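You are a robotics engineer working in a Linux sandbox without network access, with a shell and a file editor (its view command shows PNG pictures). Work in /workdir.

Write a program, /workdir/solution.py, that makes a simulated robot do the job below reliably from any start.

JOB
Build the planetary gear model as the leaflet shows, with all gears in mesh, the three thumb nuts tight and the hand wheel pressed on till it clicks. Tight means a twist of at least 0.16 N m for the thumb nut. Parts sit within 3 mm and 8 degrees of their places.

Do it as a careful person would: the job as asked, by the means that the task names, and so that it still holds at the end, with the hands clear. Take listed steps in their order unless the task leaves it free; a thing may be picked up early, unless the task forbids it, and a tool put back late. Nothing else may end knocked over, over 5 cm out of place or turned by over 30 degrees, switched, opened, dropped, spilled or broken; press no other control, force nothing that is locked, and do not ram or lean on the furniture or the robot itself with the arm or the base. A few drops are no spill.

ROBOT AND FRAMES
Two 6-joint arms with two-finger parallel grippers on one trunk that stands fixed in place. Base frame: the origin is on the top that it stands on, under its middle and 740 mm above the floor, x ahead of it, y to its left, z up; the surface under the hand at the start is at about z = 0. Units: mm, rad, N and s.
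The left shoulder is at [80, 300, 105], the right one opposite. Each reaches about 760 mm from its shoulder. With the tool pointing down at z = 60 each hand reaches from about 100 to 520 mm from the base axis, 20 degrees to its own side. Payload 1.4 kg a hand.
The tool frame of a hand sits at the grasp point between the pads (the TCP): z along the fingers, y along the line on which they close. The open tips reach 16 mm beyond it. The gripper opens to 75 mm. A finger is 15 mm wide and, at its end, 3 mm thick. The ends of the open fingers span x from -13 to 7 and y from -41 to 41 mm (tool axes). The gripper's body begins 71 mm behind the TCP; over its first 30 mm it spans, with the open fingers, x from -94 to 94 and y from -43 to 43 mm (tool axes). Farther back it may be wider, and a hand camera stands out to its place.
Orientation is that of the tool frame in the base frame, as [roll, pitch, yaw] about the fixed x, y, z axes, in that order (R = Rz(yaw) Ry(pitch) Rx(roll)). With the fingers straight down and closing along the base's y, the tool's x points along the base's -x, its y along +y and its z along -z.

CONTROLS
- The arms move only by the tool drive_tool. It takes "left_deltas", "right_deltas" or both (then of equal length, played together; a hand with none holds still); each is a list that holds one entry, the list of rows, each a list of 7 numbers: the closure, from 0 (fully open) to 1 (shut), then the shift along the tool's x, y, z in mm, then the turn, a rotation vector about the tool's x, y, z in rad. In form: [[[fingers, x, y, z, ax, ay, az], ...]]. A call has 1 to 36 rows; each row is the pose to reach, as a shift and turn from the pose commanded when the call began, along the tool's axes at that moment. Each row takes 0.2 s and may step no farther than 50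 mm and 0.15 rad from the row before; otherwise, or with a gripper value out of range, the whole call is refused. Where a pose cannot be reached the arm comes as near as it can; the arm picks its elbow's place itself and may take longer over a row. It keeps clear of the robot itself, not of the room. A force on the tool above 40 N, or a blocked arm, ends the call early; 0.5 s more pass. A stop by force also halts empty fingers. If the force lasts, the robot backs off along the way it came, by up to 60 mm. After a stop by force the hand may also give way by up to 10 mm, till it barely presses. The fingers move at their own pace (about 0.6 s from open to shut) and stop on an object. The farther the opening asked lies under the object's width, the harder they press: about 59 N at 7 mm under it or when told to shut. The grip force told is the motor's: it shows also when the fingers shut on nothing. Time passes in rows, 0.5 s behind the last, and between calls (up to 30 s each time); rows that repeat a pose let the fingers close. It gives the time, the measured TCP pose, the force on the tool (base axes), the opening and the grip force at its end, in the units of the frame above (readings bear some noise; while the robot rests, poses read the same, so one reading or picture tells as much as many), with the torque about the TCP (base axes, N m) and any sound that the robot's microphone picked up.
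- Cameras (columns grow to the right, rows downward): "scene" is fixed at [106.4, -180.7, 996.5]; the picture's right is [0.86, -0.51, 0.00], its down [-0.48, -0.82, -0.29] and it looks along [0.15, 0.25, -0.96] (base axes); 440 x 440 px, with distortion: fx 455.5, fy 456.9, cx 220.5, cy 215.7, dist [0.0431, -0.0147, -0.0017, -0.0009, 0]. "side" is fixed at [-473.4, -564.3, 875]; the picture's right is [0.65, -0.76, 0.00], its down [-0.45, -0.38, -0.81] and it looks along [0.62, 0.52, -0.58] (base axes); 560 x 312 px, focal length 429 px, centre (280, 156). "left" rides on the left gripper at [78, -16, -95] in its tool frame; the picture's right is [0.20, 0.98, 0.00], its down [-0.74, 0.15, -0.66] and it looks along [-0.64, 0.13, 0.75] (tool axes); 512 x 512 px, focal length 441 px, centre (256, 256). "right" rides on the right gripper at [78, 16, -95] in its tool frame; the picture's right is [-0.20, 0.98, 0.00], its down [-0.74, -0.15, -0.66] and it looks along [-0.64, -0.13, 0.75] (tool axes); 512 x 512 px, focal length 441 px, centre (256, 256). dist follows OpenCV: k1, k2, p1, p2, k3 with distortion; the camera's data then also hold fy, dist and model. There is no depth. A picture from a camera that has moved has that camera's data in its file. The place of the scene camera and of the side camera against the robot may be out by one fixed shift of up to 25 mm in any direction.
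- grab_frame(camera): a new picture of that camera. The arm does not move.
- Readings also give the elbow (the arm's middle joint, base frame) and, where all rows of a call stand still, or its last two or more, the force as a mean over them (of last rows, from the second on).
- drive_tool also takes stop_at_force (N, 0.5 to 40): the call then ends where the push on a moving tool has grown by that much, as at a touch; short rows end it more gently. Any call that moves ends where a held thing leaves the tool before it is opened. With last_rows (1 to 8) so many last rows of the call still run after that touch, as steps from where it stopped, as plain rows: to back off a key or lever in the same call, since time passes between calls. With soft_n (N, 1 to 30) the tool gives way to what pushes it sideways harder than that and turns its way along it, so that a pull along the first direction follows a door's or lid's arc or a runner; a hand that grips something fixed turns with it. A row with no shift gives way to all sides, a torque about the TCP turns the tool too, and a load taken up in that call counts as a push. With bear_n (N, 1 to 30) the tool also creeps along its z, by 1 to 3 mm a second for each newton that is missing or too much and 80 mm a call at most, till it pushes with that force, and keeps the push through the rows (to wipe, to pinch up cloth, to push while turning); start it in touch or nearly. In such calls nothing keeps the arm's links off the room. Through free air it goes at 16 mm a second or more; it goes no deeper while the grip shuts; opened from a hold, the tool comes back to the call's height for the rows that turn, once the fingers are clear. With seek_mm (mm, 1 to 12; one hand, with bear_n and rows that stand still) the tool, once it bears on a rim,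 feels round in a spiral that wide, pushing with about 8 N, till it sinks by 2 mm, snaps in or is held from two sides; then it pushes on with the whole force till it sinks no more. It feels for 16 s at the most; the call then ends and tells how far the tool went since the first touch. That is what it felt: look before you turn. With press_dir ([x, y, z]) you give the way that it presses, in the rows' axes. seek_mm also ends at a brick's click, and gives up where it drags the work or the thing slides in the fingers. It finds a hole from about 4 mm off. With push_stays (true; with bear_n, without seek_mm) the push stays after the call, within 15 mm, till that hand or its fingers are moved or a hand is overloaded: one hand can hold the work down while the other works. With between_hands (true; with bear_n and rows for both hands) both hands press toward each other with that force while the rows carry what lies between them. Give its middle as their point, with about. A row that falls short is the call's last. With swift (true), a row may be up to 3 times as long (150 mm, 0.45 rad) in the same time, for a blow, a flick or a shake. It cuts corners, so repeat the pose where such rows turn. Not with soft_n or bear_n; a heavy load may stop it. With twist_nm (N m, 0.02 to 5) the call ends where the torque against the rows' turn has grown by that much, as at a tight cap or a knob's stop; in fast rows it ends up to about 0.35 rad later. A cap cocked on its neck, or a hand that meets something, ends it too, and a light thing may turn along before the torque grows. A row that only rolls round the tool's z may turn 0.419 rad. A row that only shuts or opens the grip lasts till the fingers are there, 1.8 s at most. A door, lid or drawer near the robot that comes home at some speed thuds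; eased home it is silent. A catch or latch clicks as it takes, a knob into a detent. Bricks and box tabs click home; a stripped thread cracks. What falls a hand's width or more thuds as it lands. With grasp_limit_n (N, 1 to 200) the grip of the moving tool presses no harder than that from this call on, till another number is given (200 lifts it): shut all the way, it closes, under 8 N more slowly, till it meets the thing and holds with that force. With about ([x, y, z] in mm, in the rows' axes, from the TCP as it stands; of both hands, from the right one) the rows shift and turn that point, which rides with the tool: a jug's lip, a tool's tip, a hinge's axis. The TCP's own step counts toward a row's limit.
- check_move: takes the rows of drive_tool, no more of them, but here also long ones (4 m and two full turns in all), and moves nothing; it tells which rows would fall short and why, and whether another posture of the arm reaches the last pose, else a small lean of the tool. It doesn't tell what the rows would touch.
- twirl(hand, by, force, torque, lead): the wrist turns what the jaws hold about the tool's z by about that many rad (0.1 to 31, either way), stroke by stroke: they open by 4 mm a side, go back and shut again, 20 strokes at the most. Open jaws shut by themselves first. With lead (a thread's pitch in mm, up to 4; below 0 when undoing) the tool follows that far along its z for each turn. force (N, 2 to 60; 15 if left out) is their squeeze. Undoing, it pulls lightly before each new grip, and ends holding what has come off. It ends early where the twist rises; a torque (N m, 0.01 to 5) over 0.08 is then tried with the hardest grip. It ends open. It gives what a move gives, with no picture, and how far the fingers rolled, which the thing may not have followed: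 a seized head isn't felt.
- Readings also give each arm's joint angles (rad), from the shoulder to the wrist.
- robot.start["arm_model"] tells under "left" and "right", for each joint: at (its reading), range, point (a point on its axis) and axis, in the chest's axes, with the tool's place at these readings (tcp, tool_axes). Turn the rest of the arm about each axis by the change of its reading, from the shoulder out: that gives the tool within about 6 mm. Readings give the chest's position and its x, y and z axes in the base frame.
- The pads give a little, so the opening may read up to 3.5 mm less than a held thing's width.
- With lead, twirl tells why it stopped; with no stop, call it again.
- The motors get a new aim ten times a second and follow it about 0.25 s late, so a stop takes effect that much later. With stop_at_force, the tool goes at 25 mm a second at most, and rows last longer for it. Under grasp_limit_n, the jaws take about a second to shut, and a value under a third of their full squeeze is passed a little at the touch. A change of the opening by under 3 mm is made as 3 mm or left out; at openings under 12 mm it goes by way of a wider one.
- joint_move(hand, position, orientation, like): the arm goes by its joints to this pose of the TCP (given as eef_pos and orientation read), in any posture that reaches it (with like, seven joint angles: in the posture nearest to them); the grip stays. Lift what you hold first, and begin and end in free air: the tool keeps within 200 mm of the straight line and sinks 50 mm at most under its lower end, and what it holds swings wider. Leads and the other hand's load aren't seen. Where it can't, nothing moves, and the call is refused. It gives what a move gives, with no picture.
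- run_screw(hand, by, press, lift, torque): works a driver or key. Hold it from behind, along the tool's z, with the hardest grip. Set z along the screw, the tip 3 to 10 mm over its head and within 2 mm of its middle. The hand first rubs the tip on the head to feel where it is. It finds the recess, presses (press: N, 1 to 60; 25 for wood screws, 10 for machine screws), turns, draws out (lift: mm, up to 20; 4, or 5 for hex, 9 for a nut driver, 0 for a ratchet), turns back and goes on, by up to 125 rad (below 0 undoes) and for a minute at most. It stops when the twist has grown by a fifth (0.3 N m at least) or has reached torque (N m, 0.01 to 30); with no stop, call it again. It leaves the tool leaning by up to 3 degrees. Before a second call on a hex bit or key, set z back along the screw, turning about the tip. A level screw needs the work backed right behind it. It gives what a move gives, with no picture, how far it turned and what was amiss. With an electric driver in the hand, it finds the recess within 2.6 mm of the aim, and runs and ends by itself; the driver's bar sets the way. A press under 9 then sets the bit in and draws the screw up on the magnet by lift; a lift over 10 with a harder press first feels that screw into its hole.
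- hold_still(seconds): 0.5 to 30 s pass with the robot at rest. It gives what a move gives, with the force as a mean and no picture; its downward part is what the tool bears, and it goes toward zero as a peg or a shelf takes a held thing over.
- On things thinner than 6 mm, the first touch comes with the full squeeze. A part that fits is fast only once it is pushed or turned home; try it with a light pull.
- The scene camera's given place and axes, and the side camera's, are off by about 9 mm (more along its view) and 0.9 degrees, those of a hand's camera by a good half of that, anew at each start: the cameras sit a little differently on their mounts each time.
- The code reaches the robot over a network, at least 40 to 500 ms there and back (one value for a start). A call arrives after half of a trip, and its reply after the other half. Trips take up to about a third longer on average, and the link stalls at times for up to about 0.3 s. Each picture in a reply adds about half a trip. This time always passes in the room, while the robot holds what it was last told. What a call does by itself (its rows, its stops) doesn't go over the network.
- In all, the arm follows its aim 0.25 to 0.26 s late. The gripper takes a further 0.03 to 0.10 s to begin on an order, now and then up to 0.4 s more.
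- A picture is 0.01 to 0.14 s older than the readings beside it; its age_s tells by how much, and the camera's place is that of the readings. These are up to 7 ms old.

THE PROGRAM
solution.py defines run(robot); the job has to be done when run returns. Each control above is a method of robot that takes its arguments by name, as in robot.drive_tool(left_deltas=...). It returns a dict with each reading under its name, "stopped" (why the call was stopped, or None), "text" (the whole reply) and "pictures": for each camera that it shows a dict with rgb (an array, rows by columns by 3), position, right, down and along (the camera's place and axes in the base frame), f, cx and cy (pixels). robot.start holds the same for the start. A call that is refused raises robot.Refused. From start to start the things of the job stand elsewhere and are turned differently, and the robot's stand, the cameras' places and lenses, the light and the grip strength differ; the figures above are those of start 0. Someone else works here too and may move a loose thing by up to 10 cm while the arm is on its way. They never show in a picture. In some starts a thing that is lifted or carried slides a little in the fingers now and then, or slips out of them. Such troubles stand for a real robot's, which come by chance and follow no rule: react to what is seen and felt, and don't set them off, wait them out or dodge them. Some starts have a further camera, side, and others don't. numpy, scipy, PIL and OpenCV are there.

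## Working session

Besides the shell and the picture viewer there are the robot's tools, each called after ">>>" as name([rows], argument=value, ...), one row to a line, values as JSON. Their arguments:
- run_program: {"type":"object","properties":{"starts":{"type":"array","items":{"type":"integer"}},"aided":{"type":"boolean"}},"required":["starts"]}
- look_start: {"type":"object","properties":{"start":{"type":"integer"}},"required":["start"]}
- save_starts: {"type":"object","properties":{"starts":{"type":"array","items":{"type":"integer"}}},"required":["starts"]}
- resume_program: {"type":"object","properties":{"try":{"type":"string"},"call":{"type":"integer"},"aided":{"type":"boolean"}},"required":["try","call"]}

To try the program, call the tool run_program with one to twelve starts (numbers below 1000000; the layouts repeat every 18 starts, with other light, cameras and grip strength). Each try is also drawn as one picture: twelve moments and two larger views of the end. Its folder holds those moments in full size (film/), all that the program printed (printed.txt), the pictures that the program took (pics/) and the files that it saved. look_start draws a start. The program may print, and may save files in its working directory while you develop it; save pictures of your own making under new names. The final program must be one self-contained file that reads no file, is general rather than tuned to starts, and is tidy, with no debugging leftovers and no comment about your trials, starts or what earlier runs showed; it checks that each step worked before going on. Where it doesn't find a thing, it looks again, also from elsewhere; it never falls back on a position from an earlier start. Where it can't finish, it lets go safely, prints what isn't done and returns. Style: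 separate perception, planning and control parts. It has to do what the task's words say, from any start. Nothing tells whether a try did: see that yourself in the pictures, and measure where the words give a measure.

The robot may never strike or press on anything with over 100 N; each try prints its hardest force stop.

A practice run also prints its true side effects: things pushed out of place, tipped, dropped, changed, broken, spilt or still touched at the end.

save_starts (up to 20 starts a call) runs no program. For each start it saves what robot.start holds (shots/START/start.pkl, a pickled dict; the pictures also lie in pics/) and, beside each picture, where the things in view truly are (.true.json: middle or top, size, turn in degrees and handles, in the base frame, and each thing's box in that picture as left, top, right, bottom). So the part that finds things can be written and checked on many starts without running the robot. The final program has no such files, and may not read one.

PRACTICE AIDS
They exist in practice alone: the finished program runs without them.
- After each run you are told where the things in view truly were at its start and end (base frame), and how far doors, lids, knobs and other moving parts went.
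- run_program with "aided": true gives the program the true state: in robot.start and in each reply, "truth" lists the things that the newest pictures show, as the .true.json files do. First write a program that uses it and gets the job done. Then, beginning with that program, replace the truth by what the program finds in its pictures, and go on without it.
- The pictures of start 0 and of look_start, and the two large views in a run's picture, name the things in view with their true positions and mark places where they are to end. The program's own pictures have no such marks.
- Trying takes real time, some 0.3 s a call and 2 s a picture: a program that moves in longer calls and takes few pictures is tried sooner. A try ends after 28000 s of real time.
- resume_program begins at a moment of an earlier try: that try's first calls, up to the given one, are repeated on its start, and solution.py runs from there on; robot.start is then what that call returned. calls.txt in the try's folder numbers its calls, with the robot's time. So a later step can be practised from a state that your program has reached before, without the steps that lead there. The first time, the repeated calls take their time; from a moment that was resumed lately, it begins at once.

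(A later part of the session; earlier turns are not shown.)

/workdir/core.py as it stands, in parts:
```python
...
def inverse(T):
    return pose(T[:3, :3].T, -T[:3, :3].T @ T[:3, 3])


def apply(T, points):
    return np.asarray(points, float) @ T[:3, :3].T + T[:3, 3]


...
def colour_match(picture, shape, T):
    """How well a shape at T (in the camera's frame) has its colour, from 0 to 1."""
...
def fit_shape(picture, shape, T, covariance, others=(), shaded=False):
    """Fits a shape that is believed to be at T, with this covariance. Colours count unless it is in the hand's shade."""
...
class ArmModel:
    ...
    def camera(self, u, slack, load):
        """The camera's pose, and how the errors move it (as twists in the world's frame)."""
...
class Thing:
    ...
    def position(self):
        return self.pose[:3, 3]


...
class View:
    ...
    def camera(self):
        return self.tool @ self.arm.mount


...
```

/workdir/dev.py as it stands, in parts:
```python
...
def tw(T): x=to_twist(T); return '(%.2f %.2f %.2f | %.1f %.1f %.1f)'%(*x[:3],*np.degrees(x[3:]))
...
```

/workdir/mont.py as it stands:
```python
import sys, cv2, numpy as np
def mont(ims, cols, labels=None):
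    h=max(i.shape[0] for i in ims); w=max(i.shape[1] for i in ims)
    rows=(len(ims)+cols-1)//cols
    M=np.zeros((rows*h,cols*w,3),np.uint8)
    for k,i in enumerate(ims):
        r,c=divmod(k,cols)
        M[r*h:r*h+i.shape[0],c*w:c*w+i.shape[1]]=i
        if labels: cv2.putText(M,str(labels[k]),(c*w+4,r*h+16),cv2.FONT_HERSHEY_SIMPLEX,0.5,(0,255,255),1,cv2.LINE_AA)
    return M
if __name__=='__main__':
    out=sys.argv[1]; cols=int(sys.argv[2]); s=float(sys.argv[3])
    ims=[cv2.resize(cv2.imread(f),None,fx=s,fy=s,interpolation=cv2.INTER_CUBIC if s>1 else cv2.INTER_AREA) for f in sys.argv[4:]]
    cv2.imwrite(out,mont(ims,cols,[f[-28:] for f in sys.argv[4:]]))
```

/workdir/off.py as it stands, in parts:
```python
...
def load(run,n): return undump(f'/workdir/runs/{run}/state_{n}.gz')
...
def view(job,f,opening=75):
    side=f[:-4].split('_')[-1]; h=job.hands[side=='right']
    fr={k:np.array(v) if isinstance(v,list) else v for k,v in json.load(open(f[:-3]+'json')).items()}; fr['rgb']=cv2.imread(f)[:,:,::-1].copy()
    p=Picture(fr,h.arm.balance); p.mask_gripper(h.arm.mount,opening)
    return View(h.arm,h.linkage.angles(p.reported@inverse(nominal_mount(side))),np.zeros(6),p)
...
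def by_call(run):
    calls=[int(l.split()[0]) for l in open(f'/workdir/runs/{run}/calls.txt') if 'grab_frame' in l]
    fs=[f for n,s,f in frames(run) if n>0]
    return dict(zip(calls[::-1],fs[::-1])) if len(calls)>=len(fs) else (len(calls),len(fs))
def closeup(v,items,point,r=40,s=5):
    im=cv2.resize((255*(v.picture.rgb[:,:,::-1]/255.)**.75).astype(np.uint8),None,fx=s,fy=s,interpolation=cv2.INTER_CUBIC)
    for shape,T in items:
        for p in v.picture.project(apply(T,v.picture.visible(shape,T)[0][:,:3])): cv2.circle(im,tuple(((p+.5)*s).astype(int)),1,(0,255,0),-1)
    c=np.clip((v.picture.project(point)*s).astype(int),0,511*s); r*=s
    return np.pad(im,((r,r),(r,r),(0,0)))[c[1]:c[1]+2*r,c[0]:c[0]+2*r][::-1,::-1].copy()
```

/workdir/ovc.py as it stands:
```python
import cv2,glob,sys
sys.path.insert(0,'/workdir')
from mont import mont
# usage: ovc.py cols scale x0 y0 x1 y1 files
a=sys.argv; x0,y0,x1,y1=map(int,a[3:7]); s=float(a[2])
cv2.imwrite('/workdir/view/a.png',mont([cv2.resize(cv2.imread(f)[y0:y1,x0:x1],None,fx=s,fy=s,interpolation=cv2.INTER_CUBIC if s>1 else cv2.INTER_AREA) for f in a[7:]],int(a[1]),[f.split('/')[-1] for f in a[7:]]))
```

```bash
cd /workdir; cat src/20*.py
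```

```text
# ======================================================================
# Shapes: what the parts look like. An edge is a row of (point, tangent).
# ======================================================================

def line(a, b, step):
    a, b = np.array(a, float), np.array(b, float)
    length = norm(b - a)
    n = max(1, int(round(length / step)))
    return np.c_[a + (np.arange(n)[:, None] + 0.5) / n * (b - a), np.tile((b - a) / length, (n, 1))]


def arc(r, z, step, middle=0.0, span=2 * PI, centre=(0, 0)):
    n = max(1, int(round(r * span / step)))
    a = middle + ((np.arange(n) + 0.5) / n - 0.5) * span
    return np.c_[centre[0] + r * np.cos(a), centre[1] + r * np.sin(a), z + 0 * a, -np.sin(a), np.cos(a), 0 * a]


def near_arc(r, z, step, eye, centre=(0, 0), far=False):
    return arc(r, z, step, bearing_of(eye[:2] - centre) + PI * far, 2.7, centre)


def rim(r, z, step, eye, facing):
    """The outer circle of a face that looks up (1) or down (-1): all of it if the face is seen, else its near side."""
    return arc(r, z, step) if (eye[2] - z) * facing > 0 else near_arc(r, z, step, eye)


def flanks(r, z0, z1, step, eye, centre=(0, 0)):
    """The two lines along which a cylinder's side turns out of sight."""
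    d = eye[:2] - centre
    half = np.arccos(min(1, r / max(norm(d), 1e-6)))
    a, b = (np.r_[centre, 0] + r * ray(bearing_of(d) + s * half) for s in (1, -1))
    return np.r_[line(a + z0 * UP, a + z1 * UP, step), line(b + z1 * UP, b + z0 * UP, step)]


def repeated(edges, count):
    turns = [rz(2 * PI * k / count).T for k in range(count)]
    return np.vstack([np.c_[edges[:, :3] @ R, edges[:, 3:] @ R] for R in turns])


def teeth(count, root, tip, root_half, tip_half, z, step):
    """The face outline of a gear that has a tooth on its x axis."""
    return repeated(np.r_[
        line((root, -root_half, z), (tip, -tip_half, z), step), line((tip, tip_half, z), (root, root_half, z), step),
        arc(np.hypot(root, root_half), z, step, PI / count, 2 * PI / count - 2.6 * root_half / root)], count)


def behind_tubes(points, eye, tubes):
    """Which points are hidden by upright tubes (x, y, inner radius, outer radius, bottom, top)."""
    x, y, inner, outer, z0, z1 = np.array(tubes, float).T[:, :, None]
    d = eye - points
    rise = np.where(np.abs(d[:, 2]) < 1e-6, 1e-6, d[:, 2])
    s0, s1 = np.clip(np.sort([(z0 - points[:, 2]) / rise, (z1 - points[:, 2]) / rise], 0), 0, 1)
    ox, oy = points[:, 0] - x, points[:, 1] - y
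    nearest = np.clip(-(ox * d[:, 0] + oy * d[:, 1]) / (d[:, 0] ** 2 + d[:, 1] ** 2 + 1e-9), s0, s1)
    r0, r1, least = (np.hypot(ox + s * d[:, 0], oy + s * d[:, 1]) for s in (s0, s1, nearest))
    return ((s1 > s0) & (least < outer) & (np.maximum(r0, r1) > inner)).any(0)


class Shape:
    name = ""
    radius = height = 0.0
    period = 0.0            # the turn that maps it onto itself; 0 if it is round
    levels = (0.0, 6.0)     # heights at which it may rest: table and parts board
    face = None             # height of the face by which it is found, if not the top
    foot = 0.0              # height at which its full width begins
    tumble = PI / 2         # how far it can lie from upright; past a right angle only if its two ends differ
    dark = False            # whether it is darker than anything behind it
    crank = 0.0             # the height of a handle that stands somewhere on its top
    plain = 1.0             # the share of its outline that this handle leaves free

    def tubes(self):
        """Tubes that make up the body."""
        return [(0, 0, -1, self.radius, 0, self.height)]

    def edges(self, eye, step):
        raise NotImplementedError

    def steady_edges(self, eye, step):
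        """The edges that stay where they are when the part turns on its seat."""
        return self.edges(eye, step)

    def hides(self, points, eye, grow):
        return behind_tubes(points, eye, np.array(self.tubes()) + np.array([0, 0, -1, 1, -1, 1]) * grow)

    def outline(self, eye, step):
        edges = self.edges(eye, step)
        return edges[~self.hides(edges[:, :3], eye, -0.6)]

    def against_background(self, edges, eye):
        """Those of these edges that do not have the part itself behind them."""
        return edges[~self.hides(edges[:, :3], -10 * eye, -0.6)]

    @cached_property
    def hull(self):
        """Points on the outside of the body."""
        return np.vstack([arc(r, z, r / 3, centre=(x, y))[:, :3] for x, y, _, r, *ends in self.tubes() for z in ends])

    @property
    def middle(self):
        return (self.foot + self.height) / 2 * UP

    def centred(self, R, point):
        """Its pose when it is turned by R and has its middle at a point."""
        return pose(R, point - R @ self.middle)

    def lowest(self, T):
        return apply(T, self.hull)[:, 2].min()

    def orientations(self):
        """A coarse grid of all the ways in which it can lie."""
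        spins = np.arange(0, self.period, min(PI / 18, self.period / 2)) if self.period else [0.0]
        return [rz(way) @ ry(tilt) @ rz(spin - way) for tilt in np.arange(0, self.tumble + 0.1, PI / 10) for spin in spins
                for way in np.linspace(0, 2 * PI, int(1 + 20 * abs(np.sin(tilt))), endpoint=False)]


class Bush(Shape):
    """A round part with a bore and like ends. `circles` (radius, depth) are seen on its faces."""

    def __init__(self, name, radius, height, circles, foot=0.0, levels=Shape.levels):
        self.name, self.radius, self.height = name, radius, height
        self.circles, self.foot, self.levels = circles, foot, levels

    def tubes(self):
        return [(0, 0, 4.3, self.radius, self.foot, self.height)]

    def edges(self, eye, step):
        r, h = self.radius, self.height
        faces = [arc(r, h - depth if eye[2] > h else depth, step) for r, depth in self.circles if not 0 < eye[2] < h]
        return np.vstack([rim(r, h, step, eye, 1), rim(r, self.foot, step, eye, -1),
                          flanks(r, self.foot + 0.5, h - 0.5, step, eye), *faces])


class Nut(Bush):
    tumble, hub = PI, 8.0

    def tubes(self):
        return super().tubes() + [(0, 0, 4.3, self.hub, 0, self.foot)]

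    def edges(self, eye, step):
        if eye[2] > self.height + 0.3 * norm(eye):
            return super().edges(eye, step)
        hub = np.r_[arc(self.hub - 0.3, 0.3, step), flanks(self.hub, 0.5, self.foot - 0.5, step, eye)]
        steps = [near_arc(self.hub, z, step, eye) for z in (0.3, self.foot - 0.5) if eye[2] < -0.6 * norm(eye)]
        return np.vstack([super().edges(eye, step), self.against_background(hub, eye), *steps])


class Planet(Shape):
    name, radius, height, period = "planet gear", 20.5, 12.0, PI / 6
    tooth = (14.42, 20.15, 1.85, 0.69)
    bore = 7.45

    def tubes(self):
        return [(0, 0, self.bore, 18.0, 0, self.height)]

    def edges(self, eye, step):
        return np.r_[teeth(12, *self.tooth, self.height, step), self.steady_edges(eye, step)]

    def steady_edges(self, eye, step):
        return arc(self.bore, self.height, step)


class Sun(Shape):
    name, radius, height, period, face = "sun gear", 20.5, 46.0, PI / 6, 12.0
    shaft, shoulder, stub, crown, tumble = 7.9, 36.0, 4.9, 3.8, 2.1

    def tubes(self):
        return [(0, 0, -1, 18.0, 0, self.face), (0, 0, -1, self.shaft + 0.3, 0, self.shoulder),
                (0, 0, -1, self.stub, 0, self.height - 0.6)]

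    def edges(self, eye, step):
        if eye[2] > self.face + 0.45 * norm(eye):
            return np.r_[teeth(12, *Planet.tooth, self.face, step), self.steady_edges(eye, step)]
        tip = Planet.tooth[1]
        edges = [teeth(12, *Planet.tooth, z, step) for z in (0, self.face)] + [repeated(line((tip, 0, 1), (tip, 0, 11), step), 12)]
        edges += [arc(self.shaft - 0.4, self.shoulder, step), arc(self.crown, self.height, step), self.steady_edges(eye, step)]
        return np.vstack([self.against_background(np.vstack(edges), eye), *[arc(4.2, 0, step)] * int(eye[2] < -0.2 * norm(eye))])

    def steady_edges(self, eye, step):
        steep = eye[2] - self.height > norm(eye[:2])
        return np.r_[near_arc(self.shaft, self.face, step, eye),
                     flanks(self.shaft, self.face + 1, self.shoulder - 1, step, eye),
                     flanks(self.stub, self.shoulder + 1, self.height - 1.5, step, eye),
                     near_arc(*((self.stub, self.height - 1.1) if steep else (self.crown, self.height)), step, eye, far=True)]


class Ring(Shape):
    name, radius, height, period, tumble = "ring gear", 66.0, 20.0, PI / 18, 0.7
    tooth = (57.2, 53.6, 2.62, 1.05)

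    def tubes(self):
        return [(0, 0, 54.0, self.radius, 0, self.height)]

    def edges(self, eye, step):
        r, h = self.radius, self.height
        return np.r_[arc(r, h, step), near_arc(r, 0, step, eye), flanks(r, 1, h - 1, step, eye),
                     teeth(36, *self.tooth, h, step)]

    def steady_edges(self, eye, step):
        return np.zeros((0, 6))


class Bridge(Shape):
    name, radius, height, period, levels = "bridge", 47.0, 6.0, 2 * PI / 3, (0.0, 6.0, 20.0)
    span, end, crotch, hole, bore, tumble = 36.0, 11.0, 17.2, 4.15, 8.3, 0.7

    def tubes(self):
        return [(0, 0, self.bore, 17.0, 0, self.height)] + [
            (*r * ray(k * self.period)[:2], inner, 11.5, 0, self.height)
            for k in range(3) for r, inner in ((22, -1), (self.span, self.hole))]

    def contour(self, z, step):
        corner = self.crotch * ray(PI / 3)
        d = corner - self.span * ray(0)
        half = bearing_of(d) - np.arccos(self.end / norm(d))
        a, b = corner + z * UP, self.span * ray(0) + self.end * ray(half) + z * UP
        mirror = np.array([1, -1, 1])
        return repeated(np.r_[line(a * mirror, b * mirror, step), arc(self.end, z, step, 0, 2 * half, (self.span, 0)),
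                              line(b, a, step)], 3)

    def edges(self, eye, step):
        low = self.contour(0, step)
        sight = (eye - low[:, :3]) / norm(eye)
        return np.r_[self.contour(self.height, step), low[np.cross(sight, low[:, 3:])[:, 2] > 0.25],
                     repeated(arc(self.hole, self.height, step, centre=(self.span, 0)), 3), arc(self.bore, self.height, step)]


class Wheel(Shape):
    """Red all over and with rounded edges, so only its silhouette is plain."""
    name, radius, height, foot = "hand wheel", 21.9, 22.0, 12.7
    fillet, hub, crank, plain, tumble = 1.5, 9.0, 17.0, 0.85, PI

    def tubes(self):
        return [(0, 0, -1, self.radius, self.foot, self.height), (0, 0, -1, self.hub, 0, self.foot)]

    def edges(self, eye, step):
        bottom, top = self.foot + self.fillet, self.height - self.fillet
        edges = arc(self.radius - self.fillet, 0, step)
        out, sight = edges[:, :3] / (self.radius - self.fillet), eye - edges[:, :3] - self.middle
        slope = np.arctan(-np.sum(sight * out, 1) / sight[:, 2])[:, None]
        edges[:, :3] += self.fillet * (np.cos(slope) * out + np.sin(slope) * UP) + np.where(slope > 0, top, bottom) * UP
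        below = [rim(self.hub, 0, step, eye, -1)] if eye[2] < 0.4 * norm(eye) else []
        return np.vstack([edges, flanks(self.radius, bottom, top, 2 * step, eye), *below])


class Base(Shape):
    """The slate with its pins. Its frame lies in the middle of its top, x toward a post."""
    name, radius, height, period, levels = "base", 75.0, 0.0, 2 * PI, (25.0,)
    bevel, shank, thread, post_top, thread_foot, pin_top = 1.35, 3.75, 4.03, 51.0, 36.4, 28.0
    posts = [36.0 * ray(k * 2 * PI / 3) for k in range(3)]

    def __init__(self):
        self.mounted = []       # (shape, pose) of the parts that are on it

    def tubes(self):
        pins = [(*p[:2], -1, self.shank, 0, self.post_top - 1) for p in self.posts] + [(0, 0, -1, self.shank, 0, self.pin_top - 2)]
        return pins + [(*apply(T, (x, y, 0))[:2], inner, outer, z0 + T[2, 3], z1 + T[2, 3])
                       for shape, T in self.mounted for x, y, inner, outer, z0, z1 in shape.tubes()]

    def edges(self, eye, step):
        edges = []
        for k in range(4):
            R = rz(k * PI / 2)
            reach, z = (self.radius, -self.bevel) if eye @ R[:, 0] - self.radius + eye[2] > 0 else (self.radius - self.bevel, 0)
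            edges.append(line(R @ (reach, -73, z), R @ (reach, 73, z), 2 * step))
        for c in (p[:2] for p in self.posts):
            edges += [flanks(self.shank, 2, self.thread_foot - 1, 2 * step, eye, c), near_arc(self.shank, 0, step, eye, c),
                      flanks(self.thread, self.thread_foot + 1, self.post_top - 2, step, eye, c),
                      near_arc(self.thread, self.thread_foot, step, eye, c), arc(3.0, self.post_top, step, centre=c)]
        edges += [flanks(self.shank, 2, self.pin_top - 3, 2 * step, eye), near_arc(self.shank, 0, step, eye),
                  near_arc(self.shank, self.pin_top - 1.9, step, eye), arc(2.3, self.pin_top, step)]
        for shape, T in self.mounted:
            own = shape.steady_edges(apply(inverse(T), eye), step * (1 if shape is SUN else 2))
            edges.append(np.c_[apply(T, own[:, :3]), own[:, 3:] @ T[:3, :3].T])
        return np.vstack(edges)


class Bench(Shape):
    """The near corner of the wooden bench to the left of the table. Its frame lies on top of that corner."""
    name, radius, period, top, thickness = "bench", 100.0, 2 * PI, 117.0, 32.0

    def outline(self, eye, step):
        return np.vstack([line((0, 0, z), (*end, z), 2 * step) for z in (0, -self.thickness) for end in ((220, 0), (0, 130))])


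SPACER = Bush("spacer", 9.08, 8.0, [(4.08, 0.65)], foot=0.15)
BEARING = Bush("bearing", 11.05, 7.0, [(9.3, 0.0), (6.0, 0.0)], levels=(0.0, 6.0, 14.0))
SLEEVE = Bush("sleeve", 6.5, 18.0, [(4.6, 0.0)])
NUT = Nut("thumb nut", 12.15, 14.4, [(4.0, 0.0)], foot=4.5)
PLANET, SUN, RING, BRIDGE, WHEEL = Planet(), Sun(), Ring(), Bridge(), Wheel()

# Corners of the finger on the tool's +y side; y is counted from its pad.
FINGER = np.array([[-52.1, 2.5, -37.3], [-17.95, 0.1, 0.2], [-4.96, 0.07, 14.7], [5.55, 0, 14.4],
                   [6.0, 2.7, 15.3], [6.1, 7.6, -12.4], [6.4, 23.0, -49.6], [6.2, 3.0, -55.0]])
FINGER_ROOT = np.array([[6, 0, -70], [6, 26, -70], [-70, 0, -60], [-70, 20, -60], [6, 0, -12]])
TIP = 16.0


def on_finger(points, side, opening):
    return np.asarray(points, float) * (1, side, 1) + (0, side * opening / 2, 0)


class Fingers(Shape):
    dark = True

    def __init__(self, opening):
        self.opening = opening

    def outline(self, eye, step):
        edges = []
        for side in (1, -1):
            corner = on_finger(FINGER, side, self.opening)
            outside = side * eye[1] - self.opening / 2
            pairs = [(3, 4), (4, 5), (5, 6)] + [(0, 1), (1, 2), (2, 3)] * int(outside < -4) + [(7, 3)] * int(outside > 3)
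            for a, b in (corner[list(pair[::side])] for pair in pairs):
                edges.append(line(a + 0.08 * (b - a), b - 0.08 * (b - a), step * (1 if min(a[2], b[2]) > 0 else 2.5)))
        return np.vstack(edges)
```

```bash
cd /workdir; cat off.py; cat o7.py | head -40; ls runs/036_start71 | head -40; python3 ovc.py 3 2.5 150 312 350 512 runs/036_start71/ov/0286_look.jpg runs/036_start71/ov/0288_look.jpg runs/036_start71/ov/0322_look.jpg runs/036_start71/ov/0324_look.jpg runs/036_start71/ov/0343_look.jpg runs/036_start71/ov/0345_look.jpg
```

```text
"""offline: views from a run's pictures"""
from dev import *
import dev,json
class Refused(Exception): pass
class FR: start={}; Refused=Refused
dev.R=Rec(FR())
def load(run,n): return undump(f'/workdir/runs/{run}/state_{n}.gz')
def frames(run,side=None):
    out=[]
    for f in glob.glob(f'/workdir/runs/{run}/pics/*.png'):
        n,s=os.path.basename(f)[:-4].split('_')
        if s in ('left','right') and side in (None,s): out.append((int(n),s,f))
    return sorted(out)
def view(job,f,opening=75):
    side=f[:-4].split('_')[-1]; h=job.hands[side=='right']
    fr={k:np.array(v) if isinstance(v,list) else v for k,v in json.load(open(f[:-3]+'json')).items()}; fr['rgb']=cv2.imread(f)[:,:,::-1].copy()
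    p=Picture(fr,h.arm.balance); p.mask_gripper(h.arm.mount,opening)
    return View(h.arm,h.linkage.angles(p.reported@inverse(nominal_mount(side))),np.zeros(6),p)
def draw(v,items,s=2,box=None):
    pic=v.picture; im=cv2.resize((255*(pic.rgb[:,:,::-1]/255.)**.7).astype(np.uint8),None,fx=s,fy=s,interpolation=cv2.INTER_CUBIC)
    for shape,T,col in items:
        for p in pic.project(apply(T,pic.visible(shape,T,spacing=5)[0][:,:3])): cv2.circle(im,tuple((((p+.5)*s-.5)*16).astype(int)),12,col,-1,cv2.LINE_AA,4)
    if box is not None:
        c=(pic.project(box[0])*s).astype(int); r=box[1]*s; im=np.pad(im,((r,r),(r,r),(0,0)))[max(c[1],0):c[1]+2*r,max(c[0],0):c[0]+2*r]
    return im[::-1,::-1].copy()
def by_call(run):
    calls=[int(l.split()[0]) for l in open(f'/workdir/runs/{run}/calls.txt') if 'grab_frame' in l]
    fs=[f for n,s,f in frames(run) if n>0]
    return dict(zip(calls[::-1],fs[::-1])) if len(calls)>=len(fs) else (len(calls),len(fs))
def closeup(v,items,point,r=40,s=5):
    im=cv2.resize((255*(v.picture.rgb[:,:,::-1]/255.)**.75).astype(np.uint8),None,fx=s,fy=s,interpolation=cv2.INTER_CUBIC)
    for shape,T in items:
        for p in v.picture.project(apply(T,v.picture.visible(shape,T)[0][:,:3])): cv2.circle(im,tuple(((p+.5)*s).astype(int)),1,(0,255,0),-1)
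    c=np.clip((v.picture.project(point)*s).astype(int),0,511*s); r*=s
    return np.pad(im,((r,r),(r,r),(0,0)))[c[1]:c[1]+2*r,c[0]:c[0]+2*r][::-1,::-1].copy()
from off import *
from mont import mont
ims=[]
job=load('036_start67',173);fr=by_call('036_start67'); t=[t for t in job.scene.parts if t.shape is SUN][0]
for n in (146,148,150,152,179,181,188,190,208,610):
    if n not in fr: continue
    v=view(job,fr[n]); T=inverse(v.camera)@t.pose; f=fit_shape(v.picture,SUN,T,np.diag([2,2,2,.05,.05,.1])**2,shaded=True); print(n,round(f.score,2),f.seen,colour_match(v.picture,SUN,f.pose),tw(v.camera@f.pose),np.degrees(tilt_of(v.camera@f.pose)))
    ims.append(closeup(v,[(SUN,f.pose)],apply(f.pose,SUN.middle),90,2))
job=load('036_start66',327);fr=by_call('036_start66')
for n in (350,352,354,356,360):
    v=view(job,fr[n]); f=fit_tumbled(v.picture,v.camera,NUT,np.array([271,-249,12.]),0,[]); print(n,round(f.score,2),f.seen,colour_match(v.picture,NUT,f.pose),tw(v.camera@f.pose),np.degrees(tilt_of(v.camera@f.pose)))
    ims.append(closeup(v,[(NUT,f.pose)],apply(f.pose,NUT.middle),36,5))
cv2.imwrite('view/a.png',mont(ims,5,['']*len(ims)))
run='035_start58'; job=load(run,135); fr=by_call(run)
for n in (161,163,165,167):
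    v=view(job,fr[n]); g=fit_tumbled(v.picture,v.camera,NUT,np.array([411,-129,12.]),2,[]); print('   tumbled',g.score,tw(v.camera@g.pose))
calls.txt
film
film.png
log.txt
ov
pics
printed.txt
solution.py
state_1008.gz
state_1028.gz
state_1032.gz
state_1268.gz
state_1301.gz
state_1326.gz
state_1355.gz
state_142.gz
state_1432.gz
state_1451.gz
state_1528.gz
state_1550.gz
state_161.gz
state_1628.gz
state_187.gz
state_217.gz
state_243.gz
state_264.gz
state_284.gz
state_288.gz
state_299.gz
state_320.gz
state_324.gz
state_341.gz
state_345.gz
```

View /workdir/view/a.png

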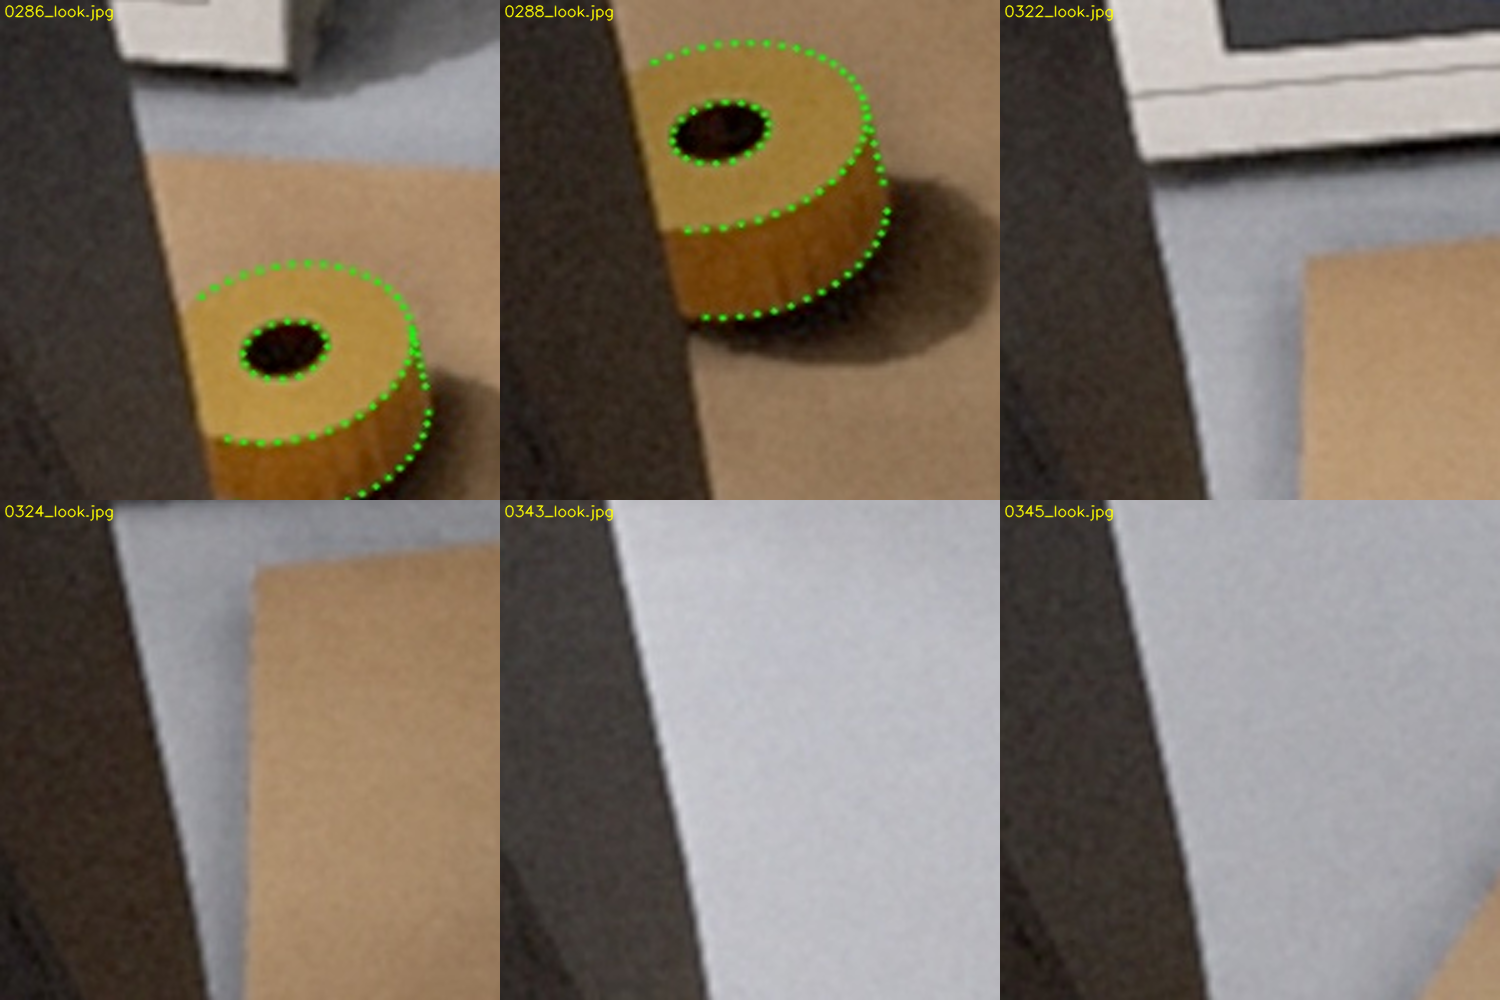

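```bash
cd /workdir; cat > o9.py <<'E'
from off import *
from mont import mont
ims=[]
run='036_start71'; fr=by_call(run)
for st,ns,p in ((284,(286,288),(388,-330)),(320,(322,324),(388,-210)),(341,(343,345),(388,-210)),(1028,(1030,1032),(388,-210))):
    job=load(run,st); t=min([t for t in job.scene.parts if t.shape is SLEEVE],key=lambda t:norm(t.position[:2]-p))
    for n in ns:
        v=view(job,fr[n]); T=inverse(v.camera)@t.pose; f=fit_shape(v.picture,SLEEVE,T,np.diag([2,2,2,.02,.02,.1])**2,shaded=True); print(n,round(f.score,2),f.seen,colour_match(v.picture,SLEEVE,f.pose),tw(v.camera@f.pose))
        ims.append(closeup(v,[(SLEEVE,f.pose)],apply(f.pose,SLEEVE.middle),55,3))
cv2.imwrite('view/a.png',mont(ims,4,['']*len(ims)))
E
python3 o9.py
```

```text
286 0.61 1.0 1.0 (388.30 -329.19 4.57 | -0.4 -0.2 0.0)
288 0.44 1.0 1.0 (387.68 -328.89 5.29 | -0.2 0.1 0.0)
322 0.58 1.0 1.0 (389.49 -210.19 4.94 | -0.2 -0.2 0.0)
324 0.44 1.0 1.0 (388.80 -210.30 5.75 | 0.1 0.4 -0.0)
343 0.59 1.0 1.0 (389.44 -210.58 5.37 | -0.0 -0.3 0.0)
345 0.44 1.0 1.0 (388.95 -210.35 5.78 | 0.2 0.0 0.0)
1030 0.59 1.0 1.0 (389.91 -210.54 4.12 | -0.2 -0.1 0.0)
1032 0.46 1.0 1.0 (388.82 -209.73 5.76 | -1.4 -0.4 -0.0)
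```

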